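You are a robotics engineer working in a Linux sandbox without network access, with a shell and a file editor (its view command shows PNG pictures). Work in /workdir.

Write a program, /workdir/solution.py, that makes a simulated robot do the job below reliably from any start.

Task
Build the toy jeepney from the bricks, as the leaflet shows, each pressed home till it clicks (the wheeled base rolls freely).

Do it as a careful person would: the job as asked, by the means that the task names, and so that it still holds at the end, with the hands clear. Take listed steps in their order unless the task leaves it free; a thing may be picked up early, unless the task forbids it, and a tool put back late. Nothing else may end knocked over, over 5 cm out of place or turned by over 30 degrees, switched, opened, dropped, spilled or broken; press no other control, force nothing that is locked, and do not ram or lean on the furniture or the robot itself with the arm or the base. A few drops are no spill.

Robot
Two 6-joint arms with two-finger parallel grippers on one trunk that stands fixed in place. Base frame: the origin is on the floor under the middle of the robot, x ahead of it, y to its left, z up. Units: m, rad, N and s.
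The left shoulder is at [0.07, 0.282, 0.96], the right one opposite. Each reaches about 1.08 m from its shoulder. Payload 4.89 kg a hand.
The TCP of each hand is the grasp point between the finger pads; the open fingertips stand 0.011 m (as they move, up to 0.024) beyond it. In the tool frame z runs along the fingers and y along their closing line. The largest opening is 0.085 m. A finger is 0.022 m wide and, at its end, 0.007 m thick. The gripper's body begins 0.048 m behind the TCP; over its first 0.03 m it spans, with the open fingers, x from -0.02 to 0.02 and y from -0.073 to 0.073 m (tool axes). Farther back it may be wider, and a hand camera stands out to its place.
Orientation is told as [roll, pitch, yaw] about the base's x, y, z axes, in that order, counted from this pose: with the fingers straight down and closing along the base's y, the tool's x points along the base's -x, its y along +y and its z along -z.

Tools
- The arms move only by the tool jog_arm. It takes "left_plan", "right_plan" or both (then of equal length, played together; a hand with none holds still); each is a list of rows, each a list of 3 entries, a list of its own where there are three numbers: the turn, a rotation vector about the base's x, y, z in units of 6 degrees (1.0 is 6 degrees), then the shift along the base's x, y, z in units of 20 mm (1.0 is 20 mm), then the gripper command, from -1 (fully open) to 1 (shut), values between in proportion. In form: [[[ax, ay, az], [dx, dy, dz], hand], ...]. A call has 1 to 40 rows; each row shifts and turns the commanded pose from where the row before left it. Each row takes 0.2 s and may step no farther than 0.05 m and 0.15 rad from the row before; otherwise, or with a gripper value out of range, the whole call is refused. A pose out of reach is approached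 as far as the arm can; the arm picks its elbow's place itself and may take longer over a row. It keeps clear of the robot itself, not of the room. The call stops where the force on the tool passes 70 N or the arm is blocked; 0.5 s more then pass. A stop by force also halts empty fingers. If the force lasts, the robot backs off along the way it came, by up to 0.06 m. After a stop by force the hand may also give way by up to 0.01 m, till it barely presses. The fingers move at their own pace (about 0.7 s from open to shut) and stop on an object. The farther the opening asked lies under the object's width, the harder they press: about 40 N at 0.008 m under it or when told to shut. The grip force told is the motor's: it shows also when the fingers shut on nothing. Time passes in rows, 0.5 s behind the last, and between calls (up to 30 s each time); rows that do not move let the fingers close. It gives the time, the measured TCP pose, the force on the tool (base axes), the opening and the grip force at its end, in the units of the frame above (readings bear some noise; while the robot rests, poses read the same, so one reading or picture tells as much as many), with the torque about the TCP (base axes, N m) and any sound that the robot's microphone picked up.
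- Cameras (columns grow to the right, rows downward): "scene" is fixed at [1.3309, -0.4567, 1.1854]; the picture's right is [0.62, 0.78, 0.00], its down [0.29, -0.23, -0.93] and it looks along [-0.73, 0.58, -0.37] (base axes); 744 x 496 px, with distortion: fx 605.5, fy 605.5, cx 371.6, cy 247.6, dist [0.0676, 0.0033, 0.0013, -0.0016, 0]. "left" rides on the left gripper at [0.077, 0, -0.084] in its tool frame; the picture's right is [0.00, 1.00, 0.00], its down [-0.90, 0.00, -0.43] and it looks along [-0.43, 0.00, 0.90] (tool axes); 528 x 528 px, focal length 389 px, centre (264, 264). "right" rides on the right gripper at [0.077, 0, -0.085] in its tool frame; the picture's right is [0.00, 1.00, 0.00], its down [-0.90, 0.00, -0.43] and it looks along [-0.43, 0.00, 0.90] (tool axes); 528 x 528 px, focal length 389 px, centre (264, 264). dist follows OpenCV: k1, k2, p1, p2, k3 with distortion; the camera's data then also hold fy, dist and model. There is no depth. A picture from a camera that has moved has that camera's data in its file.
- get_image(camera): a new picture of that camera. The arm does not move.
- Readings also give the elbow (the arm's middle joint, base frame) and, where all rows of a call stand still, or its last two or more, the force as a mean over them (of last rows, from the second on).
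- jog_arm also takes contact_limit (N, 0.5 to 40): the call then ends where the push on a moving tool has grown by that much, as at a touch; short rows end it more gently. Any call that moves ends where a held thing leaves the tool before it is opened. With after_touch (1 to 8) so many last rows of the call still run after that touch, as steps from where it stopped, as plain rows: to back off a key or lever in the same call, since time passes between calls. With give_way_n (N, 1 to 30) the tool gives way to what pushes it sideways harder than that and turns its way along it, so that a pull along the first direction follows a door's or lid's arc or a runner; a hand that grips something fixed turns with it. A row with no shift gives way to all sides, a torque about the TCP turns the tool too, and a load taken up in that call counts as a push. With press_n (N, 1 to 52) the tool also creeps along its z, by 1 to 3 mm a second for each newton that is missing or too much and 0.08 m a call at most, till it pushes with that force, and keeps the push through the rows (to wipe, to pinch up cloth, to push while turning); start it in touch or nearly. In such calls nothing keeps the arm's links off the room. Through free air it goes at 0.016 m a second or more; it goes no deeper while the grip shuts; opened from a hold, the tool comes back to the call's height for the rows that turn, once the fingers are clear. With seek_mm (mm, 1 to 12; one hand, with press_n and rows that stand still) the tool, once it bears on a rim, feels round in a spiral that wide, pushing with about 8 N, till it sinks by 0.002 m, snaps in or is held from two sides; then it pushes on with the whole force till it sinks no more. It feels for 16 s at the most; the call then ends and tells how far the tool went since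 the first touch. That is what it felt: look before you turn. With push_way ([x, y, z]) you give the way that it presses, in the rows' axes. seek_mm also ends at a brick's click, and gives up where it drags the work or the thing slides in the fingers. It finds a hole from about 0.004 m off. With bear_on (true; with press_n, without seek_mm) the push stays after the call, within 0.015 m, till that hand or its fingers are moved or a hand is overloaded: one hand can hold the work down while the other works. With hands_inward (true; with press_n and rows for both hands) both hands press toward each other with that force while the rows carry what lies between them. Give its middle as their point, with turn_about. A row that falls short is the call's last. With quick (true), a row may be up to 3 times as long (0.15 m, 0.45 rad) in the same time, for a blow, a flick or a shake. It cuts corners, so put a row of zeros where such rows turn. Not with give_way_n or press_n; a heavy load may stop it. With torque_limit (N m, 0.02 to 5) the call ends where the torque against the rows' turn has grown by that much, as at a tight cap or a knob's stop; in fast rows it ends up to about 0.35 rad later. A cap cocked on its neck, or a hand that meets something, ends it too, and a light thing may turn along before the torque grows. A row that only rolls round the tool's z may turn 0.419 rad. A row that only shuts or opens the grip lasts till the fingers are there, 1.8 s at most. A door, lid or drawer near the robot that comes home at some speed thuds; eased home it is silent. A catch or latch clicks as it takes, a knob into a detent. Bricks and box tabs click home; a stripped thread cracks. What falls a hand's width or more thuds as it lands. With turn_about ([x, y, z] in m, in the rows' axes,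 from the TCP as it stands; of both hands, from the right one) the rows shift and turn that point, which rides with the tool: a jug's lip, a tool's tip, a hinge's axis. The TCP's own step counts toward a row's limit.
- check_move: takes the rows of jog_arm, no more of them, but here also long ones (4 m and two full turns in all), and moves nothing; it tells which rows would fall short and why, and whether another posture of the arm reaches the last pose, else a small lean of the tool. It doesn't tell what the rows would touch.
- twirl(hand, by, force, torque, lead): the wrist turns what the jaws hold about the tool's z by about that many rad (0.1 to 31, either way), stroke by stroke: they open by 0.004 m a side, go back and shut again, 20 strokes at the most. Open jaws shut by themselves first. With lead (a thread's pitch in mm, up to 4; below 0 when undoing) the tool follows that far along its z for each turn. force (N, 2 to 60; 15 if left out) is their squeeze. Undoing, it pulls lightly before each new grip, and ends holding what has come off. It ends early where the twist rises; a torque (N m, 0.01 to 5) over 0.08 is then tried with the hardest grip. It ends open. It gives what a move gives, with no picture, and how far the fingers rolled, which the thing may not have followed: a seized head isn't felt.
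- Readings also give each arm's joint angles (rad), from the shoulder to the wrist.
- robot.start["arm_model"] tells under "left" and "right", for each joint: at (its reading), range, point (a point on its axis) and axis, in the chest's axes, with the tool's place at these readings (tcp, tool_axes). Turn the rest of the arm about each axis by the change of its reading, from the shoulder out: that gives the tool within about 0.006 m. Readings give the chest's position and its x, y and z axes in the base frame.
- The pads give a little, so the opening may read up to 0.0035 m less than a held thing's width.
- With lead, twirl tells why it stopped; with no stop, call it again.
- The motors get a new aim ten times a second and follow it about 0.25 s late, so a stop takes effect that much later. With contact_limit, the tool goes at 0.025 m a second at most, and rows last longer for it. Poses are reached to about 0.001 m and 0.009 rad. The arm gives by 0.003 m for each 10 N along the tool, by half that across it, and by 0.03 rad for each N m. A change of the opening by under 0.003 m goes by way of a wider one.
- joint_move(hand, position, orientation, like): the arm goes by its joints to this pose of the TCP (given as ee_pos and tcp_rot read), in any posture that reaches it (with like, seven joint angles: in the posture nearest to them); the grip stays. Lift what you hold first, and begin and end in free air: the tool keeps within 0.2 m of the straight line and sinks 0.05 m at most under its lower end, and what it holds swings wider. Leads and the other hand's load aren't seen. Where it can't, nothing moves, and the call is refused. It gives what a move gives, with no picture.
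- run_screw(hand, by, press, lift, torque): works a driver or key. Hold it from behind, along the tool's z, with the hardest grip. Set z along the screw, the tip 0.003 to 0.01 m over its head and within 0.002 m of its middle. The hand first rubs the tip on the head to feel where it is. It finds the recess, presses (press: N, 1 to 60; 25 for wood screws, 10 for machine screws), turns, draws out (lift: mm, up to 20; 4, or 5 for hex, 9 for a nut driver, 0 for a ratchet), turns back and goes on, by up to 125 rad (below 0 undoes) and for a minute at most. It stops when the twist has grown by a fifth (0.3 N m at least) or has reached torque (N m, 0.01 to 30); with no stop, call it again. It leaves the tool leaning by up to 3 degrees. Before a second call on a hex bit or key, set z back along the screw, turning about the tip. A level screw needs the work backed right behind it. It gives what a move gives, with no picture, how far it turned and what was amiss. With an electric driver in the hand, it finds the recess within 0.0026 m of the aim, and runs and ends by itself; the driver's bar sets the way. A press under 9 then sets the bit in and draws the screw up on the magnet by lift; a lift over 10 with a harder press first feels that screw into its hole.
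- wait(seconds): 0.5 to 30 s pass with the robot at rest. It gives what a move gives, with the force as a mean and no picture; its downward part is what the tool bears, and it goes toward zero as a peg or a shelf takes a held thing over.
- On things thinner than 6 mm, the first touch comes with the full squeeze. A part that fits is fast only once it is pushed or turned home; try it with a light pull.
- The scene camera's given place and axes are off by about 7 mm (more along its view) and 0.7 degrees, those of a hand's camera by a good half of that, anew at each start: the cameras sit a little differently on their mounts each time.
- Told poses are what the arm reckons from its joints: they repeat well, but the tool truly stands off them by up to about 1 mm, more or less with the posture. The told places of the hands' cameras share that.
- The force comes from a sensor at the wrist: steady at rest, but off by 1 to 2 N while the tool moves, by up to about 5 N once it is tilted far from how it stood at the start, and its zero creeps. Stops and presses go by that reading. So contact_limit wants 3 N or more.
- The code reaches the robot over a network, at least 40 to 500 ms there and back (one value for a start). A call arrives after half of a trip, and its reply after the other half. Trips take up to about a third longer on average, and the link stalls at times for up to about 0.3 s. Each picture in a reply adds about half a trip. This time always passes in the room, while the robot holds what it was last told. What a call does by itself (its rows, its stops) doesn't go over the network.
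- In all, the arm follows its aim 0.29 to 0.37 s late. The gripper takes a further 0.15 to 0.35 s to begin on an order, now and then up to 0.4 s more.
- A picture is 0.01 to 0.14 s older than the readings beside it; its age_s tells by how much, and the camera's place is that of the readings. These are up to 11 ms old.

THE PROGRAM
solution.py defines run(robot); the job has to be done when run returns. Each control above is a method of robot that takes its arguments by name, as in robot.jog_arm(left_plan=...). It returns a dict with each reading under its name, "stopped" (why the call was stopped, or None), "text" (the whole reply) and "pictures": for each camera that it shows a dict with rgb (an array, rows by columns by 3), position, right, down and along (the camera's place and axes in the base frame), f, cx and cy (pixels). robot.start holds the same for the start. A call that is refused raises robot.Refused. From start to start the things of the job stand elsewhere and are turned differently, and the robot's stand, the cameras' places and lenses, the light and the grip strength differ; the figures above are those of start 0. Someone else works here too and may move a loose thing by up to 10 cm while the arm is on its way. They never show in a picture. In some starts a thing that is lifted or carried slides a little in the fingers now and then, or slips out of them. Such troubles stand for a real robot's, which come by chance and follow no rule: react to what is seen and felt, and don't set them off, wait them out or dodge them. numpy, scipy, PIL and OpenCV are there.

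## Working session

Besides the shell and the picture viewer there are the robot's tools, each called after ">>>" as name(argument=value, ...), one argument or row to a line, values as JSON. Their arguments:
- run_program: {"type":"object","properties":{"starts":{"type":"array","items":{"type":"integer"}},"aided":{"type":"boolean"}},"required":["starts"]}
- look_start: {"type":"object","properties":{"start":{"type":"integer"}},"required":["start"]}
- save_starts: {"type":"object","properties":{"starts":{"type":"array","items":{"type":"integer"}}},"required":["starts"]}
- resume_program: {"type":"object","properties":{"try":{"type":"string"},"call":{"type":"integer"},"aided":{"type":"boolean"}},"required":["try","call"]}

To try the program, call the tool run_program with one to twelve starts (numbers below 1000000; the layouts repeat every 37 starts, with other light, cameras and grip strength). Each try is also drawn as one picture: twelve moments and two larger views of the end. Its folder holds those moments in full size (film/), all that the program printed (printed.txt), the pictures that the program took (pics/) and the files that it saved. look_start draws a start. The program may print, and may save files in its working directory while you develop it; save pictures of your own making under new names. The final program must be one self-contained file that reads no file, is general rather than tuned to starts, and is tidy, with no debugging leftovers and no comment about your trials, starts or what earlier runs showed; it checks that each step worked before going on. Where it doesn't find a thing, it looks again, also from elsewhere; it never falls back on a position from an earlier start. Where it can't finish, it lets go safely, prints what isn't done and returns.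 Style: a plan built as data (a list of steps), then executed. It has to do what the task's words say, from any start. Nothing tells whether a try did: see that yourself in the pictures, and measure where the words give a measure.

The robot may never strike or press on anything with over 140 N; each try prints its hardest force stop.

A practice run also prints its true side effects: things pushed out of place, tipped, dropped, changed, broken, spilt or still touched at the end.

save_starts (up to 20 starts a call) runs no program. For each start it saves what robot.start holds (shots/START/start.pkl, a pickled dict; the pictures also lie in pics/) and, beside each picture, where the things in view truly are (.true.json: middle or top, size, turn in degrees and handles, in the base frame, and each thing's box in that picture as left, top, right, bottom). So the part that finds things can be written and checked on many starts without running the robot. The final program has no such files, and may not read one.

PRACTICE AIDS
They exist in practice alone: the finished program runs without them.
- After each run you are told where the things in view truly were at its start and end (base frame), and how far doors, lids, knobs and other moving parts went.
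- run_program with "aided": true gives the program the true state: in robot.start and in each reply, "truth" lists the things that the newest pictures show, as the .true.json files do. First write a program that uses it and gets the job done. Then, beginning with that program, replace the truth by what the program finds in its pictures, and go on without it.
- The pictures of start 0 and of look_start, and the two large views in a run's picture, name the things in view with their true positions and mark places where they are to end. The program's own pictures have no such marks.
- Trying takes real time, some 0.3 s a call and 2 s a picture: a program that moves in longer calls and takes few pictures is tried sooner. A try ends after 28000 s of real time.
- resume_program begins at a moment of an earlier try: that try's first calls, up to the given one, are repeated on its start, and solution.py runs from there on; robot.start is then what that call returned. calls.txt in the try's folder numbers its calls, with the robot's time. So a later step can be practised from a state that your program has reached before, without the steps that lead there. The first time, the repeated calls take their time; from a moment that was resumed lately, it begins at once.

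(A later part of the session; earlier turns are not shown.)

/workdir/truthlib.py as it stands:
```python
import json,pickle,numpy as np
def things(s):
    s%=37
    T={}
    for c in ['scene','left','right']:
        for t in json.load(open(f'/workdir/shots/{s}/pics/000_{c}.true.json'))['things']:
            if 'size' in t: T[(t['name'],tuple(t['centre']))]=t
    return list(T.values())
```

```bash
cd /workdir && cat src/30_room.py src/40_arm.py src/45_hand.py
```

```text
# ---------------------------------------------------------------- mat and leaflet

LEAFLET_WIDTH, LEAFLET_LENGTH, LEAFLET_LEAN = 0.42, 0.305, np.radians(30)
LEAFLET_FACE = pose(rotvec=(np.pi / 2 - LEAFLET_LEAN, 0, 0))


def rectangle_rim(half_x, half_y, inset, count=14):
    """Points along a rectangle's four sides, set in from them by inset."""
    t = np.linspace(-0.9, 0.9, count)
    one, zero = np.ones(count), np.zeros(count)
    sides = [np.c_[t * half_x, s * (half_y - inset) * one, zero] for s in (1, -1)]
    return np.vstack(sides + [np.c_[s * (half_x - inset) * one, t * half_y, zero] for s in (1, -1)])


def best_outline(views, feature, rim, centre, spans, steps):
    """The (x, y, yaw) near centre where feature is higher just inside the rim than just outside."""
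    centre, spans, steps = (np.array(a, float) for a in (centre, spans, steps))
    images = [feature(view) for view in views]
    for _ in range(3):
        axes = [c + np.arange(-span, span + 1e-9, step) for c, span, step in zip(centre, spans, steps)]
        shifts = np.stack(np.meshgrid(axes[0], axes[1], [0.0]), -1).reshape(-1, 1, 3)
        best = (-np.inf, None)
        for yaw in axes[2]:
            inner, outer = (apply(flat(0, 0, TABLE_Z, yaw), rim(s * max(0.7 * steps[0], 0.003))) + shifts
                            for s in (1, -1))
            total, count = 0, 0
            for view, image in zip(views, images):
                (a, seen_a), (b, seen_b) = (view.lookup(image, view.project(p)) for p in (inner, outer))
                total = total + np.clip(a - b, -0.3, 1) * (seen_a & seen_b)
                count = count + (seen_a & seen_b)
            scores = (total / (count + 0.5)).mean(axis=1)
            if scores.max() > best[0]:
                best = (scores.max(), np.append(shifts[scores.argmax(), 0, :2], yaw))
        centre, spans, steps = best[1], 1.5 * steps, steps / 2.5
    return best[0], flat(centre[0], centre[1], TABLE_Z, centre[2])


def find_mat(views):
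    """The beige mat is less red than the wood all round it."""
    def rim(inset):
        return rectangle_rim(*MAT_SIZE[:2] / 2, inset) + [0, 0, MAT_SIZE[2]]

    def paleness(view):
        return cv2.blur(view.log[..., 1] - view.log[..., 0], (3, 3)) / 0.12

    return best_outline(views, paleness, rim, (0.70, 0.05, 0), (0.24, 0.32, np.pi / 2), (0.016, 0.016, 0.06))


def colour_of_mat(views, mat):
    grid = np.stack(np.meshgrid(np.linspace(-0.29, 0.29, 40), np.linspace(-0.14, 0.14, 20), [MAT_SIZE[2]]), -1)
    samples = [view.lookup(view.log, view.project(apply(mat, grid))) for view in views]
    return np.median(np.vstack([colours[seen] for colours, seen in samples]), axis=0)


def find_leaflet(views, mat):
    """The leaflet leans back from one long side of the mat; its pose is that of its lower edge."""
    def rim(inset):
        points = rectangle_rim(LEAFLET_WIDTH / 2, LEAFLET_LENGTH / 2, inset)
        return apply(LEAFLET_FACE, points + [0, LEAFLET_LENGTH / 2, 0])

    def whiteness(view):
        return cv2.blur(view.log[..., 2] - view.log[..., 0], (3, 3)) / 0.35

    sides = [mat @ flat(0, 0, 0, turn) @ flat(0, MAT_SIZE[1] / 2 + 0.03) for turn in (0, np.pi)]
    return max((best_outline(views, whiteness, rim, (*T[:2, 3], yaw_of(T)), (0.14, 0.14, 0.15), (0.014, 0.014, 0.05))
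                for T in sides), key=lambda found: found[0])


# ---------------------------------------------------------------- arms

DOWN = pose(rotvec=(0, np.pi, 0))
UPPER_ARM, FOREARM, WRIST_SIDE, WRIST_LINK, HAND_LENGTH = 0.425, 0.392, 0.134, 0.100, 0.242
MAX_OPENING = 0.085
ROLL_LIMIT = 2.95


def hand_down(position, yaw=0.0):
    return flat(*position, yaw) @ DOWN


def tip_length(opening):
    """How far the fingertips stand beyond the TCP: they swing forward as they close."""
    return np.sqrt(0.0575 ** 2 - (opening / 2 - 0.0055) ** 2) - 0.033


def finger_boxes(opening):
    """The fingers as boxes (low corner, high corner) in the tool frame."""
    tip, boxes = tip_length(opening), []
    for width, thick, near, far in ((0.011, 0.007, 0.0, 0.007), (0.011, 0.0135, 0.006, 0.038),
                                    (0.015, 0.030, 0.038, 0.058)):
        for side in (1, -1):
            y = sorted((side * opening / 2, side * (opening / 2 + thick)))
            boxes.append(((-width, y[0], tip - far), (width, y[1], tip - near)))
    return boxes


BODY_BOXES = [((-0.020, -0.073, -0.093), (0.020, 0.073, -0.046)),
              ((-0.058, -0.038, -0.130), (0.040, 0.038, -0.082)),
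              ((0.040, -0.020, -0.122), (0.103, 0.020, -0.080))]


def box_surface(low, high, spacing):
    axes = [np.linspace(a, b, int(np.ceil((b - a) / spacing)) + 1) for a, b in zip(low, high)]
    grid = np.stack(np.meshgrid(*axes), -1).reshape(-1, 3)
    return grid[(np.isclose(grid, low) | np.isclose(grid, high)).any(axis=1)]


BODY_POINTS = np.vstack([box_surface(*box, 0.02) for box in BODY_BOXES])


def finger_points(opening):
    return np.vstack([box_surface(*box, spacing) for box, spacing in
                      zip(finger_boxes(opening), (0.004, 0.004, 0.007, 0.007, 0.011, 0.011))])


class Kinematics:
    """Closed-form posture of one arm (elbow up) for a pose of its tool."""

    def __init__(self, start, side):
        self.sign = 1 if side == "left" else -1
        self.origin = np.add(start["chest position"], start["arm_model"][side]["point"][0])

    def solve(self, T):
        """Whether T is reached, the arm's stretch, the wrist's roll, and balls round the links."""
        z = T[:3, 2]
        wrist = T[:3, 3] - HAND_LENGTH * z - self.origin
        radius = max(np.hypot(*wrist[:2]), WRIST_SIDE + 1e-6)
        heading = np.arctan2(wrist[1], wrist[0]) + self.sign * np.arcsin(WRIST_SIDE / radius)
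        out = np.array([np.cos(heading), np.sin(heading), 0])
        across = np.array([-out[1], out[0], 0])
        link = unit(np.cross(z, across))
        knuckle = wrist - WRIST_LINK * link
        reach, height = knuckle @ out, knuckle[2]
        stretch = np.hypot(reach, height)
        roll = np.arctan2(link @ T[:3, 1], -link @ T[:3, 0])
        reached = 0.30 < stretch < 0.811 and abs(z @ across) < 0.9 and abs(roll) < ROLL_LIMIT
        lift = np.arccos(np.clip((UPPER_ARM ** 2 + stretch ** 2 - FOREARM ** 2)
                                 / (2 * UPPER_ARM * stretch), -1, 1)) + np.arctan2(height, reach)
        elbow = UPPER_ARM * (np.cos(lift) * out + [0, 0, np.sin(lift)])
        forearm_end = reach * out + [0, 0, height]
        links = ((elbow, forearm_end, 0.055), (forearm_end, knuckle, 0.065), (knuckle, wrist, 0.062),
                 (wrist, wrist + 0.12 * z, 0.046))
        balls = np.array([[*(self.origin + a + t * (b - a)), r]
                          for a, b, r in links for t in np.linspace(0.2, 1, 5)])
        return reached, stretch, roll, balls

    def path(self, a, b, step=0.04, turn=0.13):
        """Poses on the straight line from a to b; the wrist rolls the way its range allows."""
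        roll_a, roll_b = self.solve(a)[2], self.solve(b)[2]
        swing = turn_between(a[:3, 2], b[:3, 2])
        count = max(1, int(np.ceil(np.linalg.norm(b[:3, 3] - a[:3, 3]) / step)))
        while True:
            poses = [a]
            for t in np.arange(1, count) / count:
                T = shifted(turned(a, t * swing), t * (b[:3, 3] - a[:3, 3]))
                roll = wrap(roll_a + t * (roll_b - roll_a) - self.solve(T)[2])
                poses.append(T @ pose(rotvec=(0, 0, roll)))
            poses.append(b)
            widest = max(np.linalg.norm(rotvec_of(q @ p.T)) for p, q in itertools.pairwise(
                T[:3, :3] for T in poses))
            if widest <= turn or count > 200:
                return poses[1:]
            count = max(count + 1, int(count * widest / turn))


class Hand:
    """One arm with its gripper and camera; keeps track of the pose it was last told."""

    def __init__(self, robot, side):
        self.robot, self.side = robot, side
        self.arm = Kinematics(robot.start, side)
        self.reading = robot.start
        self.aim = self.pose
        self.opening = MAX_OPENING
        self.told_mount = inverse(self.pose) @ camera_pose(robot.start["pictures"][side])
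        self.mount = np.eye(4)
        self.doubt = 0.005
        self.mat_colour = None
        self.clicks = 0

    def read(self, name):
        return np.array(self.reading[f"{self.side}_{name}"], float)

    @property
    def pose(self):
        T = pose(self.read("ee_pos"))
        T[:3, :3] = Rotation.from_euler("xyz", self.read("tcp_rot")).as_matrix()
        return T @ DOWN

    @property
    def width(self):
        return float(self.read("gripper_width"))

    @property
    def force(self):
        has_mean = f"{self.side}_mean force" in self.reading
        return self.read("mean force" if has_mean else "ft_force")

    def follow(self, poses, opening=None, **options):
        """Takes the tool through the poses, one a row; returns why it stopped short, or None."""
        if opening is not None:
            self.opening = float(np.clip(opening, 0, MAX_OPENING))
        grip = 1 - 2 * self.opening / MAX_OPENING
        for first in range(0, len(poses), 40):
            chain = [self.aim] + list(poses[first:first + 40])
            rows = [[(rotvec_of(b @ inverse(a)) / np.radians(6)).tolist(),
                     ((b[:3, 3] - a[:3, 3]) / 0.02).tolist(), grip] for a, b in itertools.pairwise(chain)]
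            self.reading = self.robot.jog_arm(**{f"{self.side}_plan": rows}, **options)
            self.clicks += any("click" in line for line in self.reading["text"].splitlines()
                               if line.startswith("heard"))
            self.aim = chain[-1]
            if self.reading["stopped"]:
                self.aim = self.pose
                return self.reading["stopped"]
        shift, turn = separation(self.aim, self.pose)
        if shift > 0.0015 or turn > 0.015 or "press_n" in options:
            self.aim = self.pose
        return None

    def line(self, T, step=0.04, **options):
        return self.follow(self.arm.path(self.aim, T, step) + [T], **options)

    def rest(self, rows=1, **options):
        return self.follow([self.aim] * rows, **options)

    def picture(self):
        return View(self, self.robot.get_image(camera=self.side)["pictures"][self.side])
```

```bash
cd /workdir && cat src/50_space.py src/55_find.py
```

```text
# ---------------------------------------------------------------- free space

CAMERA_ON_TOOL = np.array([[0, -0.903, -0.430, 0.077], [1, 0, 0, 0], [0, -0.430, 0.903, -0.0835], [0, 0, 0, 1]])


class Room:
    """What the hands have to keep clear of: table, mat, leaflet and the bodies on the table."""

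    def __init__(self, mat, leaflet):
        self.mat, self.leaflet = mat, leaflet
        self.mat_box = (mat @ pose((0, 0, MAT_SIZE[2] / 2)), MAT_SIZE / 2)
        self.leaflet_box = (leaflet @ LEAFLET_FACE @ pose((0, LEAFLET_LENGTH / 2 - 0.05, -0.1)),
                            np.array([LEAFLET_WIDTH / 2, LEAFLET_LENGTH / 2 + 0.05, 0.1]))
        self.leaflet_corners = apply(leaflet @ LEAFLET_FACE, corners_of(
            (-LEAFLET_WIDTH / 2 - 0.01, -0.008, -0.005), (LEAFLET_WIDTH / 2 + 0.01, LEAFLET_LENGTH + 0.01, 0.005)))
        self.bodies = []

    def mat_margin(self, points):
        """How far inside the mat's outline the points lie."""
        return (MAT_SIZE[:2] / 2 - np.abs(apply(inverse(self.mat), points)[..., :2])).min(axis=-1)

    def ground(self, point):
        return MAT_Z if self.mat_margin(point) > 0 else TABLE_Z

    def floors(self, point):
        """The planes that a part at this point may rest on; at the mat's edge it may lean outward."""
        floors = [pose((*point[:2], self.ground(point)))]
        if abs(self.mat_margin(point)) < 0.022:
            inward = unit(np.array([self.mat_margin(point + 0.001 * axis) - self.mat_margin(point) for axis in np.eye(3)]))
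            floors.append(pose((*point[:2], (MAT_Z + TABLE_Z) / 2), 0.3 * np.cross(inward, Z_AXIS)))
        return floors

    def misfit(self, body):
        """How far the body floats over the ground or is sunk into it."""
        corners = apply(body.pose, body.shape.corners)
        least, most = ((corners[:, 2] - np.where(self.mat_margin(corners) > edge, MAT_Z, TABLE_Z)).min()
                       for edge in (-0.005, 0.005))
        return max(least, -most, 0)

    def may_hold_part(self, point):
        """Whether the point lies near the mat and not in or behind the leaflet."""
        return self.mat_margin(point) > -0.16 and box_distance(point, *self.leaflet_box) > 0.004

    def ground_gap(self, points):
        return min(points[:, 2].min() - TABLE_Z, box_distance(points, *self.mat_box).min())

    def body_gap(self, points, ignore=()):
        gap, low, high = 1.0, points.min(axis=0) - 0.03, points.max(axis=0) + 0.03
        for body in self.bodies:
            radius = np.linalg.norm(body.shape.size) / 2 + 0.01
            if body not in ignore and np.all((body.middle > low - radius) & (body.middle < high + radius)):
                near = points[np.linalg.norm(points - body.middle, axis=1) < radius + 0.03]
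                if len(near):
                    gap = min(gap, *(box_distance(near, *box).min() for box in body.boxes))
        return min(gap, 0.03)

    def arm_fits(self, hand, T):
        """Whether the arm reaches T with its links and the gripper's body in the clear."""
        reached, _, _, balls = hand.arm.solve(T)
        if not reached or (balls[:, 2] - balls[:, 3]).min() < MAT_Z + 0.03:
            return False
        if (box_distance(balls[:, :3], *self.leaflet_box) - balls[:, 3]).min() < 0.015:
            return False
        points = apply(T, BODY_POINTS)
        return (box_distance(points, *self.leaflet_box).min() > 0.012 and self.ground_gap(points) > 0.008
                and self.body_gap(points) > 0.005)

    def gap(self, points, ignore=()):
        """The least distance of the points from anything."""
        return min(self.ground_gap(points), self.body_gap(points, ignore),
                   box_distance(points, *self.leaflet_box).min() - 0.004)

    def passable(self, hand, poses, points, gap=0.012):
        return all(self.arm_fits(hand, T) and self.gap(apply(T, points)) > gap for T in poses)

    def route(self, hand, start, goal, points, step=0.04):
        """Poses from start to goal that keep the arm and these points of the tool clear, or None."""
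        refuge = apply(self.leaflet, (0, -0.2, 0))
        for height, retreat in ((0, 0), (0.80, 0), (0.83, 0), (0.86, 0), (0.89, 0), (0.92, 0), (0.92, 0.3), (1.0, 0.6), (1.1, 0.6)):
            stops = [start]
            for T in (start, goal) if height else ():
                home = hand.arm.origin + 0.6 * unit(refuge - hand.arm.origin)
                shift = retreat * (home - T[:3, 3]) * [1, 1, 0] + max(height - T[2, 3], 0) * Z_AXIS
                if np.linalg.norm(shift) > 0.005:
                    stops.append(shifted(T, shift))
            legs = list(itertools.pairwise(stops + [goal]))
            least = min(0.012, *(self.gap(apply(T, points)) - 0.001 for T in (start, goal)))
            if all(self.passable(hand, hand.arm.path(a, b, 0.015, 0.15), points, least) for a, b in legs):
                return [T for a, b in legs for T in hand.arm.path(a, b, step) + [b] * (b is not goal)]
        return None

    def viewpoints(self, hand, target, distance, opening=MAX_OPENING):
        """Tool poses from which the hand's camera looks at the target, as (pose, direction of sight)."""
        fingers = finger_points(opening)
        outward = np.arctan2(*(target - hand.arm.origin)[1::-1])
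        for lean, turn in itertools.product((0.4, 0.7, 0.95), np.arange(-2.4, 2.5, 0.6)):
            T = hand_down((0, 0, 0), outward + turn) @ pose(rotvec=(0, 0.33 - lean, 0))
            sight = T[:3, :3] @ unit(CAMERA_ON_TOOL[:3, :3] @ [0, -0.11, 1])
            T[:3, 3] = target - distance * sight - T[:3, :3] @ CAMERA_ON_TOOL[:3, 3]
            if self.passable(hand, [T], fingers, 0.02):
                yield T, sight


# ---------------------------------------------------------------- finding the parts

COARSE = (("outline", 0.008), ("outline", 0.004), ("outline", 0.003))
FINE = (("outline", 0.002), ("edges", 0.0015), ("edges", 0.001), ("edges", 0.0007))
LEVEL = (0.02, 0.02, 0.0003, 0.002, 0.002, 0.5)
STIFF = (0.02, 0.02, 0.002, 0.08, 0.08, 0.5)
LOOSE = (0.01, 0.01, 0.005, 0.3, 0.3, 0.3)
FAIR_SCORE, SURE_SCORE = 1.1, 1.35


def evidence(view, colour, room, known):
    """The view's map of a colour, blank where the fingers, the leaflet or known bodies account for the picture."""
    image = view.colour(colour) * view.free
    if colour in GREY_LIGHTNESS:
        image[(view.outline([room.leaflet_corners]) > 0) & (image > 0)] = 0
    for other in {body.shape.colour for body in known}:
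        covered = view.outline([apply(body.pose, corners) for body in known for corners in body.shape.hulls
                                if body.shape.colour == other and view.shows(body, 150)])
        image[(cv2.dilate(covered, np.ones((5, 5))) > 0) & (view.colour(other) > -0.3)] = 0
    return image


def overlap(body, images):
    """The share of the body's outline and of the colour round it that the two have in common."""
    common = differing = 0
    for view, image in images.items():
        if view.shows(body):
            scale = view.focal / np.linalg.norm(body.middle - view.camera[:3, 3])
            rim = int(0.008 * scale)
            pixels = view.project(apply(body.pose, body.shape.corners))
            (left, top), (right, bottom) = np.clip([pixels.min(axis=0) - rim, pixels.max(axis=0) + rim + 1],
                                                   0, len(image)).astype(int)
            if right > left and bottom > top:
                patch = image[top:bottom, left:right]
                mask = view.outline([apply(body.pose, c) for c in body.shape.hulls])[top:bottom, left:right]
                inside = patch[mask > 0]
                around = patch[cv2.dilate(mask, np.ones((2 * rim + 1,) * 2)) > mask]
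                common += inside.clip(0).sum() / scale
                differing += (around.clip(0).sum() - inside.clip(None, 0).sum()) / scale
    return common / (common + differing + 1e-3)


def edge_support(body, views, hiders):
    """For each visible edge point of the body, how well it lies on an edge in the picture."""
    support = [np.zeros(1)]
    for view in views:
        if view.shows(body):
            seen = Sighting(body, view, hiders, fine=view.is_close(body))
            reach = max(0.0006 * seen.scale, 1.0)
            if seen.match_edges(reach):
                support.append(seen.weights * np.exp(-0.5 * (seen.offsets / reach) ** 2))
    return np.concatenate(support)


def spots(images, size, low, high):
    """Places in the box from low to high where the views agree on a blob of this size, best first."""
    step = 0.004
    grid = np.stack(np.meshgrid(*map(np.arange, low, high, (step, step, 0.008)), indexing="ij"), -1)
    total, count = np.zeros(grid.shape[:3]), np.zeros(grid.shape[:3])
    for view, image in images.items():
        value, seen = view.lookup(image, view.project(grid))
        total += seen * np.where(value > 0, np.sqrt(value.clip(0)), value / 2)
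        count += seen & (value != 0)
    votes = (total / (count + 0.7)).clip(0) ** 2
    blob = [ndimage.gaussian_filter(votes, (k * size / step, k * size / step, 0.5), mode="nearest") for k in (1, 2.5)]
    blob = blob[0] - 0.8 * blob[1]
    peaks = np.argwhere((blob == ndimage.maximum_filter(blob, (7, 7, 99))) & (blob > 0.03))
    for i, j, k in sorted(peaks, key=lambda peak: -blob[tuple(peak)]):
        layer = ndimage.gaussian_filter(votes[..., k], 1)
        regions = ndimage.label(layer > 0.4 * layer[i, j])[0]
        cells = grid[..., k, :][regions == regions[i, j]]
        yield cells[np.linalg.norm(cells - grid[i, j, k], axis=1) < 0.1].mean(axis=0), grid[i, j, k]


def resting_poses(shape):
    """The ways the shape can lie, each as a list of its turns about the vertical."""
    tumbles = [(0, 0, 0)]
    if shape is not BASE:
        tumbles += [(2, 0, 0), (1, 0, 0)] + [(0, 1, 0)] * (shape.turns < 4) + [(-1, 0, 0), (0, -1, 0)] * (shape.turns < 2)
    for tumble in tumbles:
        span = 2 * np.pi / (1 if 1 in np.abs(tumble) else shape.turns)
        rest = pose(rotvec=np.multiply(tumble, np.pi / 2)) @ pose(-shape.middle)
        rest[2, 3] -= apply(rest, shape.corners)[:, 2].min()
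        yield [flat(0, 0, 0, yaw) @ rest for yaw in np.arange(0, span - 0.01, np.pi / 10)]


def refine(body, images, room, known):
    """Fits all six freedoms of the body, lays it level if that is how it rests, and rates the result."""
    fit({body: Belief(body.pose, LOOSE)}, images, FINE, known)
    if body.shape is ROUND and tilt_of(body.pose) > 0.7:
        body.pose = body.pose @ flat(0, 0, 0, np.arctan2(body.pose[2, 1], body.pose[2, 0]))
    up = body.pose[:3, np.abs(body.pose[2, :3]).argmax()]
    lean = turn_between(up * np.sign(up[2]), Z_AXIS)
    level = Body(body.shape, body.pose)
    nudge(level, np.r_[0, 0, 0, lean])
    corners = apply(level.pose, body.shape.corners)
    margins = room.mat_margin(corners)
    gap = (MAT_Z if margins.max() > 0.003 else TABLE_Z) - corners[:, 2].min()
    astride = margins.min() < 0.003 and margins.max() > -0.003
    if np.linalg.norm(lean) < (0.04 if astride else 0.2) and abs(gap) < (0.002 if astride else 0.006):
        body.pose = shifted(level.pose, gap * Z_AXIS)
        fit({body: Belief(body.pose, LEVEL)}, images, FINE[1:], known)
    support = edge_support(body, images, known)
    body.score = overlap(body, images) + support.mean()
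    return body.score + 0.25 * np.log(len(support)) + 0.05 * body.pose[2, 2] - min(40 * room.misfit(body), 0.25)


def shortlist(bodies, count, spread):
    """The best few upright and the best few tumbled guesses for each shape."""
    bodies = sorted(bodies, key=lambda body: -body.score)
    groups = {}
    for body in bodies:
        if body.score >= bodies[0].score - spread:
            groups.setdefault((body.shape, body.pose[2, 2] > 0.7), []).append(body)
    return [body for group in groups.values() for body in group[:count]]


def identify(places, shapes, images, room, known):
    """The shape and pose that best explain the blob at these places."""
    images = dict(sorted(((view, image) for view, image in images.items()
                          if view.lookup(view.free, view.project(places[0]))[1]),
                         key=lambda item: np.linalg.norm(item[0].camera[:3, 3] - places[0]))[:4])
    sight = sum(unit(places[0] - view.camera[:3, 3]) for view in images) - 1e-3 * Z_AXIS

    def toward(spot, point):
        """The level shift that takes the point onto the line of sight through the spot."""
        return spot + sight * (point[2] - spot[2]) / sight[2] - point

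    def rated(shape, T):
        return Body(shape, T, overlap(Body(shape, T), images) + 0.04 * T[2, 2])

    guesses = []
    for spot in places[:1 + (np.linalg.norm(places[0] - places[-1]) > 0.008)]:
        low = spot * [1, 1, 0] + (MAT_Z + 0.01) * Z_AXIS
        floors = room.floors(low + toward(spot, low)) if spot[2] < 0.77 else [pose(spot - 0.01 * Z_AXIS)]
        for floor, shape in itertools.product(floors, shapes):
            for turns in resting_poses(shape):
                bodies = [rated(shape, shifted(floor @ T, toward(spot, apply(floor @ T, shape.middle)))) for T in turns]
                scores = np.array([body.score for body in bodies])
                peaks = np.flatnonzero(scores == ndimage.maximum_filter1d(scores, 3, mode="wrap"))
                guesses += [bodies[k] for k in peaks[np.argsort(-scores[peaks])[:4]]]
    fitted = []
    for body in shortlist(guesses, 7, 0.3):
        fit({body: Belief(body.pose, STIFF)}, images, COARSE, known)
        fitted.append(max((rated(body.shape, body.pose @ pose((hop, 0, 0))) for hop in (0, PITCH, -PITCH)),
                          key=lambda body: body.score))
    best = max(shortlist(fitted, 4, 0.15), key=lambda body: refine(body, images, room, known))
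    refine(best, images, room, known)
    return best


def detect(views, wanted, room, low, high):
    """Adds to the room what the views show, in the box from low to high, in the colours of the wanted shapes."""
    found = []
    for colour in dict.fromkeys(shape.colour for shape in wanted):
        shapes = [shape for shape in SHAPES if shape.colour == colour]
        size = min(np.sqrt(shape.size[0] * shape.size[1]) for shape in shapes) / 3
        count = sum(shape.colour == colour for shape in wanted)
        sure, tried = 0, []
        while sure < count and len(tried) < count + 4:
            images = {view: evidence(view, colour, room, room.bodies) for view in views}
            places = next((places for places in spots(images, size, low, high) if room.may_hold_part(places[0])
                           and all(np.linalg.norm(places[1] - other) > 0.012 for other in tried)), None)
            if places is None:
                break
            tried.append(places[1])
            body = identify(places, shapes, images, room, room.bodies)
            if body.score > FAIR_SCORE and all(np.linalg.norm(body.middle - b.middle) > 0.012 for b in room.bodies):
                found.append(body)
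                room.bodies.append(body)
                sure += body.score > SURE_SCORE
    return found
```

```bash
cd /workdir && cat src/60_plan.py src/70_scout.py dev_hooks.py dev_e1.py dev.py
```

```text
# ---------------------------------------------------------------- the leaflet's plan

@dataclass(frozen=True)
class Grip:
    """How a part is held while it is pressed on, in the part's own axes."""
    heading: float
    width: float
    tip_height: float
    aside: float = 0.0

    def tools(self):
        """The tool's pose on the part, with the camera on the one side and on the other."""
        position = (0, self.aside, self.tip_height + tip_length(self.width))
        return [hand_down(position, self.heading + flip) for flip in (0, np.pi)]


def by_ends(shape, tip_height=0.007, aside=0.0):
    return Grip(np.pi / 2, shape.size[0], tip_height, aside)


def by_sides(shape, tip_height=0.007):
    return Grip(0.0, shape.size[1], tip_height)


BY_STUDS = Grip(0.0, PITCH + 2 * STUD_R, PLATE_H + 0.0003)


@dataclass(frozen=True)
class Step:
    """One part: the studs it covers, its height over the deck, its grips, and the way away from its neighbour."""
    shape: Shape
    columns: tuple
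    rows: tuple
    level: float
    grips: tuple
    away: tuple = (0, 0)

    @property
    def slot(self):
        crosswise = np.ptp(self.rows) > np.ptp(self.columns)
        return flat((np.mean(self.columns) - 3.5) * PITCH, (np.mean(self.rows) - 1.5) * PITCH,
                    DECK_H + self.level, crosswise * np.pi / 2)


# Columns run from the rear (0) to the front (7), rows from the right (0) to the left (3).
ROOF = 3 * BRICK_H + PLATE_H
PLAN = [
    Step(RED_LONG, (0, 3), (0, 1), 0, (by_ends(RED_LONG), by_sides(RED_LONG))),
    Step(RED_LONG, (0, 3), (2, 3), 0, (by_ends(RED_LONG),), away=(0, 1)),
    Step(BLUE_LONG, (4, 5), (0, 3), 0, (by_ends(BLUE_LONG),), away=(1, 0)),
    Step(GREEN_SQUARE, (6, 7), (1, 2), 0, (by_sides(GREEN_SQUARE),), away=(1, 0)),
    Step(ROUND, (7, 7), (0, 0), 0, (by_ends(ROUND, aside=-0.005),), away=(0, -1)),
    Step(ROUND, (7, 7), (3, 3), 0, (by_ends(ROUND, aside=0.005),), away=(0, 1)),
    Step(SLOPE, (6, 7), (1, 2), BRICK_H, (by_sides(SLOPE),)),
    Step(WINDOW, (0, 3), (0, 0), BRICK_H, (by_ends(WINDOW, 0.014),)),
    Step(WINDOW, (0, 3), (3, 3), BRICK_H, (by_ends(WINDOW, 0.014),)),
    Step(WINDOW, (5, 5), (0, 3), BRICK_H, (by_ends(WINDOW, 0.014),), away=(-1, 0)),
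    Step(PLATE, (0, 5), (0, 1), 3 * BRICK_H, (BY_STUDS,)),
    Step(PLATE, (0, 5), (2, 3), 3 * BRICK_H, (BY_STUDS,), away=(0, 1)),
    Step(ORANGE_SQUARE, (1, 2), (1, 2), ROOF, (by_sides(ORANGE_SQUARE), by_ends(ORANGE_SQUARE))),
    Step(RED_SHORT, (5, 5), (1, 2), ROOF, (by_ends(RED_SHORT),)),
]


def car_shape(steps):
    """The base with the parts of these steps on it."""
    members = [(BASE, np.eye(4))] + [(step.shape, step.slot) for step in steps]
    height = max(T[2, 3] + shape.size[2] for shape, T in members)
    car = Shape("jeepney", " ".join(dict.fromkeys(shape.colour for shape, _ in members)), (*BASE.size[:2], height), 1)
    for shape, T in members:
        car.add_shape(shape, T)
    return car


# ---------------------------------------------------------------- looking round

OVERVIEW = {"left": (((0.45, 0.25, 1.10), 0.0), ((0.65, 0.10, 1.10), 0.87)),
            "right": (((0.50, -0.05, 1.10), 0.52), ((0.78, -0.12, 1.08), 0.35))}
PARKED = {"left": hand_down((0.40, 0.45, 1.12)), "right": hand_down((0.40, -0.45, 1.12))}


class Scout:
    """Moves the hands through free air, takes pictures and keeps the room up to date."""

    def __init__(self, robot):
        self.hands = [Hand(robot, side) for side in PARKED]
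        self.room = self.car = None

    def nearest_hand(self, point):
        return min(self.hands, key=lambda hand: np.linalg.norm(point[:2] - hand.arm.origin[:2]))

    def park(self, hand):
        if separation(hand.aim, PARKED[hand.side])[0] > 0.02:
            self.travel(hand, PARKED[hand.side])

    def travel(self, hand, goal, opening=None, load=np.zeros((0, 3))):
        """Takes the tool to the goal round everything known, with the other hand out of the way."""
        if goal is not PARKED[hand.side]:
            for other in self.hands:
                if other is not hand:
                    self.park(other)
        points = np.vstack([finger_points(hand.width), finger_points(opening or hand.width), load])
        poses = self.room.route(hand, hand.aim, goal, points, 0.025 if len(load) else 0.04)
        if poses is None:
            raise Trouble("there is no free way for the arm")
        stopped = hand.follow(poses + [goal], opening)
        if stopped or separation(hand.pose, goal)[0] > 0.006:
            raise Trouble(f"the arm did not arrive ({stopped})")

    def look(self, hand, target, distance, count, earlier=()):
        """Pictures of the target from steep directions that differ from each other and from earlier views."""
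        options, views = list(self.room.viewpoints(hand, target, distance)), []

        def merit(option):
            T, sight = option
            novelty = min([np.linalg.norm(sight - unit(target - view.camera[:3, 3])) for view in [*earlier, *views]]
                          + [0.6])
            return 2 * novelty - sight[2] - 0.1 * abs(hand.arm.solve(T)[2] - hand.arm.solve(hand.aim)[2])

        while options and len(views) < count:
            options.sort(key=merit)
            T = options.pop()[0]
            if self.room.route(hand, hand.aim, T, finger_points(MAX_OPENING)) is not None:
                self.travel(hand, T, MAX_OPENING)
                views.append(hand.picture())
        return views

    def find_room(self):
        """Finds the mat and the leaflet from high above."""
        views = []
        for hand in self.hands:
            hand.line(hand_down((*hand.aim[:2, 3], 1.11)))
        for hand in reversed(self.hands):
            for other in self.hands:
                if other is not hand:
                    other.line(PARKED[other.side])
            for position, yaw in OVERVIEW[hand.side]:
                hand.line(hand_down(position, yaw))
                views.append(hand.picture())
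        mat = find_mat(views)[1]
        self.room = Room(mat, find_leaflet(views, mat)[1])
        for hand in self.hands:
            hand.mat_colour = colour_of_mat([view for view in views if view.hand is hand], mat)
        return views

    def sweep(self, places, distance, earlier=()):
        """Two pictures of each of these places, given in the mat's axes."""
        targets = [apply(self.room.mat, (x, y, 0.01)) for x, y in places]
        return [view for hand in self.hands for target in targets if self.nearest_hand(target) is hand
                for view in self.look(hand, target, distance, 2, earlier)]

    def search(self, views, shapes):
        corners = apply(self.room.mat, corners_of((-0.47, -0.3, 0.006), (0.47, 0.3, 0.04)))
        return detect(views, shapes, self.room, corners.min(axis=0), corners.max(axis=0))

    def survey(self):
        """Finds the base, sets the cameras right on it, and then finds the other parts."""
        views = self.find_room()
        views += self.sweep([(x, 0) for x in (-0.3, -0.1, 0.1, 0.3)], 0.38)
        room = self.room
        base = max(self.search(views, [BASE]), key=lambda body: body.score)
        room.bodies = [base]
        close = [view for hand in reversed(self.hands) for view in self.look(hand, base.middle, 0.19, 4)]
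        on_mat = room.mat_margin(apply(base.pose, BASE.corners)).min() > 0.005
        if on_mat:
            base.pose = flat(*base.pose[:2, 3], MAT_Z, yaw_of(base.pose))
        fit({base: Belief(base.pose, LEVEL if on_mat else STIFF)}, close + views, COARSE + 2 * FINE, (), self.hands)
        for hand in self.hands:
            hand.doubt = 0.002
        self.search(views, [step.shape for step in PLAN])
        fit({body: Belief(body.pose, LEVEL if np.abs(body.pose[2, :3]).max() > 0.9999 else STIFF)
             for body in room.bodies if body.score > SURE_SCORE or body is base},
            close + views, FINE, room.bodies, self.hands)
        self.car = base


import pickle
np.set_printoptions(suppress=True,precision=2,linewidth=200)
SHOTS=[]; TAG=['']; TRUTH={}
def _picture(self):
    r=self.robot.get_image(camera=self.side); p=dict(r['pictures'][self.side]); v=View(self,p)
    p['rgb']=cv2.imencode('.png',p['rgb'])[1]; v.number=len(SHOTS)
    SHOTS.append(dict(tag=TAG[0],side=self.side,pic=p,tool=self.pose,width=self.width,truth=r.get('truth'),mount=self.mount,mat_colour=self.mat_colour,told_mount=self.told_mount))
    v.truth=r.get('truth')
    return v
Hand.picture=_picture
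def dump(): pickle.dump(SHOTS,open('data.pkl','wb'))
def mm(T): return np.r_[T[:3,3]*1000,np.degrees(rotvec_of(T))]
def said(h): return [l[:230] for l in h.reading['text'].split('\n') if l and not l.startswith(('left_','right_','chest','t:','left joints','right joints'))]
def run(robot):
    try: go(robot)
    finally: dump()
def go(robot):
    S=Scout(robot); S.survey(); room=S.room; car=S.car
    for h in S.hands: print(h.side,mm(h.mount))
    print(len(room.bodies))
    def in_hand(view,held,G):
        held.pose=view.tool@G
        fit({held:Belief(held.pose,(.002,.001,.002,.02,.05,.02),view.tool)},[view],FINE,[car])
        return inverse(view.tool)@held.pose
    def measure(h,held,G,step,tag):
        TAG[0]=tag; v=h.picture(); G=in_hand(v,held,G)
        fit({car:Belief(car.pose,(.003,.003,.0015,.01,.01,.05))},[v],FINE[1:],[held])
        print('  ',tag,v.number,'rel',mm(inverse(car.pose@step.slot)@held.pose),'car',mm(car.pose),'cam-vs-reading',mm(inverse(h.pose)@v.tool)[:3])
        return G
    for k,step in enumerate(PLAN[:1]):
        car.shape=car_shape(PLAN[:k])
        b=min((b for b in room.bodies if b.shape is step.shape),key=lambda b:np.linalg.norm(b.middle-car.middle))
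        h=S.nearest_hand(car.middle); V=S.look(h,b.middle,.17,2)
        refine(b,{v:evidence(v,b.shape.colour,room,[o for o in room.bodies if o is not b]) for v in V},room,room.bodies)
        g=step.grips[0]
        sym=[flat(0,0,0,2*np.pi*i/b.shape.turns) for i in range(b.shape.turns)]
        Gt,Y=min(((Gt,Y) for Gt in g.tools() for Y in sym),key=lambda o:abs(h.arm.solve(b.pose@o[1]@o[0])[2])+abs(h.arm.solve(car.pose@step.slot@o[0])[2]))
        b.pose=b.pose@Y; T=b.pose@Gt
        S.travel(h,shifted(T,[0,0,.03]),g.width+.01); print(h.line(T,contact_limit=6)); h.rest(opening=0); print('grip',h.width,h.read('finger_force'))
        room.bodies.remove(b); G=inverse(h.pose)@b.pose; print('G expected',mm(inverse(Gt)),'by reading',mm(G))
        h.line(shifted(h.aim,[0,0,.03])); TAG[0]='lifted'; G=in_hand(h.picture(),b,G); print('G seen',mm(G))
        def goal(dx=0,dy=0,dz=0,yaw=0): return car.pose@step.slot@flat(dx/1000,dy/1000,dz/1000,np.radians(yaw))@inverse(G)
        S.travel(h,goal(dz=25),load=apply(G,b.shape.points)); G=measure(h,b,G,step,'hover'); print('G seen',mm(G))
        for o in [(0,0,0),(1,0,0),(2,0,0),(3,0,0),(0,1,0),(0,2,0),(0,3,0),(0,0,3),(-1.5,-1.5,0)]:
            print('offset',o)
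            h.line(goal(o[0],o[1],7,o[2])); G=measure(h,b,G,step,'low')
            r=h.line(goal(o[0],o[1],-1,o[2]),step=.001,contact_limit=4); h.rest(2); print('   F',h.force,r); G=measure(h,b,G,step,'touch')
            h.rest(6,press_n=13,bear_on=True); print('   F',h.force,said(h)); G=measure(h,b,G,step,'13N')
            if h.clicks: break
            h.line(shifted(h.aim,[0,0,.008]))
        print('G seen',mm(G))
        if not h.clicks:
            h.line(goal(1.5,1,7)); h.line(goal(1.5,1,-1),step=.001,contact_limit=4); G=measure(h,b,G,step,'touch')
            h.rest(12,press_n=40); print('   F',h.force,said(h)); G=measure(h,b,G,step,'40N')
        h.rest(opening=g.width+.008); h.line(shifted(h.aim,[0,0,.05]))
import glob,pickle,time,sys,os
for f in sorted(glob.glob('/workdir/src/*.py')):
    exec(compile(open(f).read(),f,'exec'))
from truthlib import things
np.set_printoptions(suppress=True,precision=3,linewidth=170)
class FakeHand:
    def __init__(s,side):
        s.side=side; s.mount=np.eye(4); s.doubt=0.005; s.mat_colour=None; s.told_mount=CAMERA_ON_TOOL
def load(path):
    H={s:FakeHand(s) for s in ('left','right')}; V=[]
    for d in pickle.load(open(path,'rb')):
        h=H[d['side']]; h.pose=d['tool']; h.width=d['width']
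        p=dict(d['pic']); p['rgb']=cv2.imdecode(p['rgb'],1)
        v=View(h,p); v.rgb=p['rgb']; v.tag=d['tag']; v.truth=d.get('truth'); v.info=d; V.append(v)
    return H,V
def sheet(ims,out,cols):
    h=max(i.shape[0] for i in ims); w=max(i.shape[1] for i in ims); rows=(len(ims)+cols-1)//cols
    S=np.zeros((rows*h,cols*w,3),np.uint8)
    for k,i in enumerate(ims):
        r,c=divmod(k,cols); S[r*h:r*h+i.shape[0],c*w:c*w+i.shape[1]]=i
    cv2.imwrite(out,S)
SH={'dark grey wheeled base':BASE,'red two-by-four brick':RED_LONG,'blue two-by-four brick':BLUE_LONG,'green two-by-two brick':GREEN_SQUARE,'yellow round brick':ROUND,'green two-by-two sloped brick':SLOPE,'white one-by-four window frame':WINDOW,'yellow two-by-six building plate':PLATE,'orange two-by-two brick':ORANGE_SQUARE,'red one-by-two brick':RED_SHORT}
def truths(V):
    T={}
    for v in V:
        for t in v.truth or []:
            if t['name'] in SH: T[t['name'],tuple(np.round(t['centre'],3))]=t
    return list(T.values())
def tbody(t): return Body(SH[t['name']],flat(*t['centre'][:2],t['foot_top_z'][0],np.radians(t['yaw'])))
def crop(v,bodies,half=None,size=400,hiders=(),fine=True,col=(255,0,255),centre=None):
    b=bodies[0]; c=v.project(b.middle if centre is None else centre)
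    half=half or int(0.62*np.linalg.norm(b.shape.size)*v.focal/np.linalg.norm(b.middle-v.camera[:3,3]))+8
    k=size/(2*half); M=np.array([[k,0,size/2-k*c[0]],[0,k,size/2-k*c[1]]])
    im=cv2.warpAffine(v.rgb[...,::-1].astype(np.float32),M,(size,size),flags=cv2.INTER_CUBIC)
    im=np.clip(255*(np.clip(im,0,None)/max(np.percentile(im,99.5),1))**0.7,0,255).astype(np.uint8)
    for b in bodies:
        s=Sighting(b,v,hiders,fine); s.place()
        for p in s.pixels@M[:,:2].T+M[:,2]: cv2.circle(im,(int(p[0]*8),int(p[1]*8)),8,col,-1,cv2.LINE_AA,3)
    return im
RUNS={s:f'runs/010_start{s}/data.pkl' for s in (6,19,20,11,28,34,32,0)}; RUNS[27]='runs/009_start27/data.pkl'
def matcol(H,V):
    mat=find_mat([v for v in V if v.tag=='over'])[1]
    P=apply(mat,np.stack(np.meshgrid(np.linspace(-.29,.29,40),np.linspace(-.14,.14,20),[.009]),-1).reshape(-1,3))
    for v in V:
        c,ok=v.lookup(v.log,v.project(P)); v.matc=np.median(c[ok],axis=0) if ok.sum()>10 else None
    for h in H.values(): h.mat_colour=np.median([v.matc for v in V if v.hand is h and v.matc is not None],axis=0)
    return mat
SN={s.name:s for s in SH.values()}
def loadcal(s):
    H,V=load(RUNS[s]); m,B,mat=pickle.load(open('cal.pkl','rb'))[s]
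    for k in H: H[k].mount=m[k]
    matcol(H,V)
    return H,V,[Body(SN[n],p) for n,p in B],mat
def target_of(v,B):
    if not v.tag.startswith('close'): return [b for b in B if b.shape is BASE and v.tag=='calib']
    p=np.array(v.tag.split()[-2:],float)
    return [b for b in B if np.linalg.norm(b.middle[:2]-p)<0.01]
PAL=dict(red=(0,0,255),orange=(0,140,255),yellow=(0,255,255),green=(0,200,0),blue=(255,60,0),white=(255,255,255),dark=(200,0,200))
def labels(v):
    im=(v.rgb[...,::-1]*0.35).astype(np.float32)
    for k in ('dark','white','red','orange','yellow','green','blue'):
        w=np.clip(v.colour(k),0,1)[...,None]; im=im*(1-w)+w*np.array(PAL[k])
    im[(v.colour('dark')>0)&(v.colour('white')>0)]=(255,170,255)
    im[v.free==0]*=.3
    return im.astype(np.uint8)
INV=[RED_LONG]*2+[RED_SHORT,BLUE_LONG,GREEN_SQUARE,SLOPE,ORANGE_SQUARE]+[PLATE]*2+[ROUND]*2+[BASE]+[WINDOW]*3
def compare(found,T,verbose=False):
    left=list(found); out=[]
    for t in T:
        c=[b for b in left if b.shape is SH[t['name']]]
        mid=lambda b:apply(b.pose,[0,0,t['size'][2]/2])
        b=min(c,key=lambda b:np.linalg.norm(mid(b)-t['centre'])) if c else None
        if b is None or np.linalg.norm(mid(b)-t['centre'])>0.02: print('   MISSING',t['name'],t['centre'],t['tilt']); continue
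        left.remove(b); e=(mid(b)-t['centre'])*1000; k=b.shape.turns
        dy=0 if b.shape is ROUND else np.degrees(wrap(k*(yaw_of(b.pose)-np.radians(t['yaw'])))/k); dt=np.degrees(tilt_of(b.pose))-t['tilt']
        bad=np.linalg.norm(e)>2 or abs(dy)>3 or abs(dt)>3
        if bad or verbose or b.score<1.3: print('   ','BAD' if bad else '',b.shape.name,t['centre'],'e',e.round(1),'dyaw %.1f tilt %.0f/%d score %.2f'%(dy,np.degrees(tilt_of(b.pose)),t['tilt'],b.score))
    for b in left: print('   FALSE',b.shape.name,b.middle,'%.2f'%b.score)
def load2(path,only=None):
    V=[]; H={}
    D=pickle.load(open(path if path.endswith('pkl') else path+'/data.pkl','rb'))
    last={d['side']:d for d in D}
    for k,d in last.items():
        h=H[k]=FakeHand(k); h.mount=d['mount']; h.mat_colour=d['mat_colour']; h.told_mount=d['told_mount']; h.doubt=.002
    for i,d in enumerate(D):
        if only is not None and i not in only: V.append(None); continue
        h=H[d['side']]; h.width=d['width']; p=dict(d['pic']); p['rgb']=cv2.imdecode(p['rgb'],1)
        v=View(h,p); v.rgb=p['rgb']; v.tag=d['tag']; v.truth=d.get('truth'); v.info=d; V.append(v)
    return H,V
def mm(T): return np.r_[T[:3,3]*1000,np.degrees(rotvec_of(T))].round(2)
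def whole(v,bodies,hiders=(),size=800,cols=((255,0,255),(0,255,0),(255,255,0))):
    k=size/528; im=cv2.resize(v.rgb[...,::-1],(size,size),interpolation=cv2.INTER_CUBIC).astype(np.float32)
    im=np.clip(255*(np.clip(im,0,None)/max(np.percentile(im,99.5),1))**0.7,0,255).astype(np.uint8)
    im[cv2.resize(v.free,(size,size))==0,0]=140
    for i,b in enumerate(bodies):
        s=Sighting(b,v,list(hiders)+list(bodies),True); s.place()
        for p in (s.pixels+.5)*k-.5: cv2.circle(im,(int(p[0]*8),int(p[1]*8)),7,cols[i%3],-1,cv2.LINE_AA,3)
    return im
```

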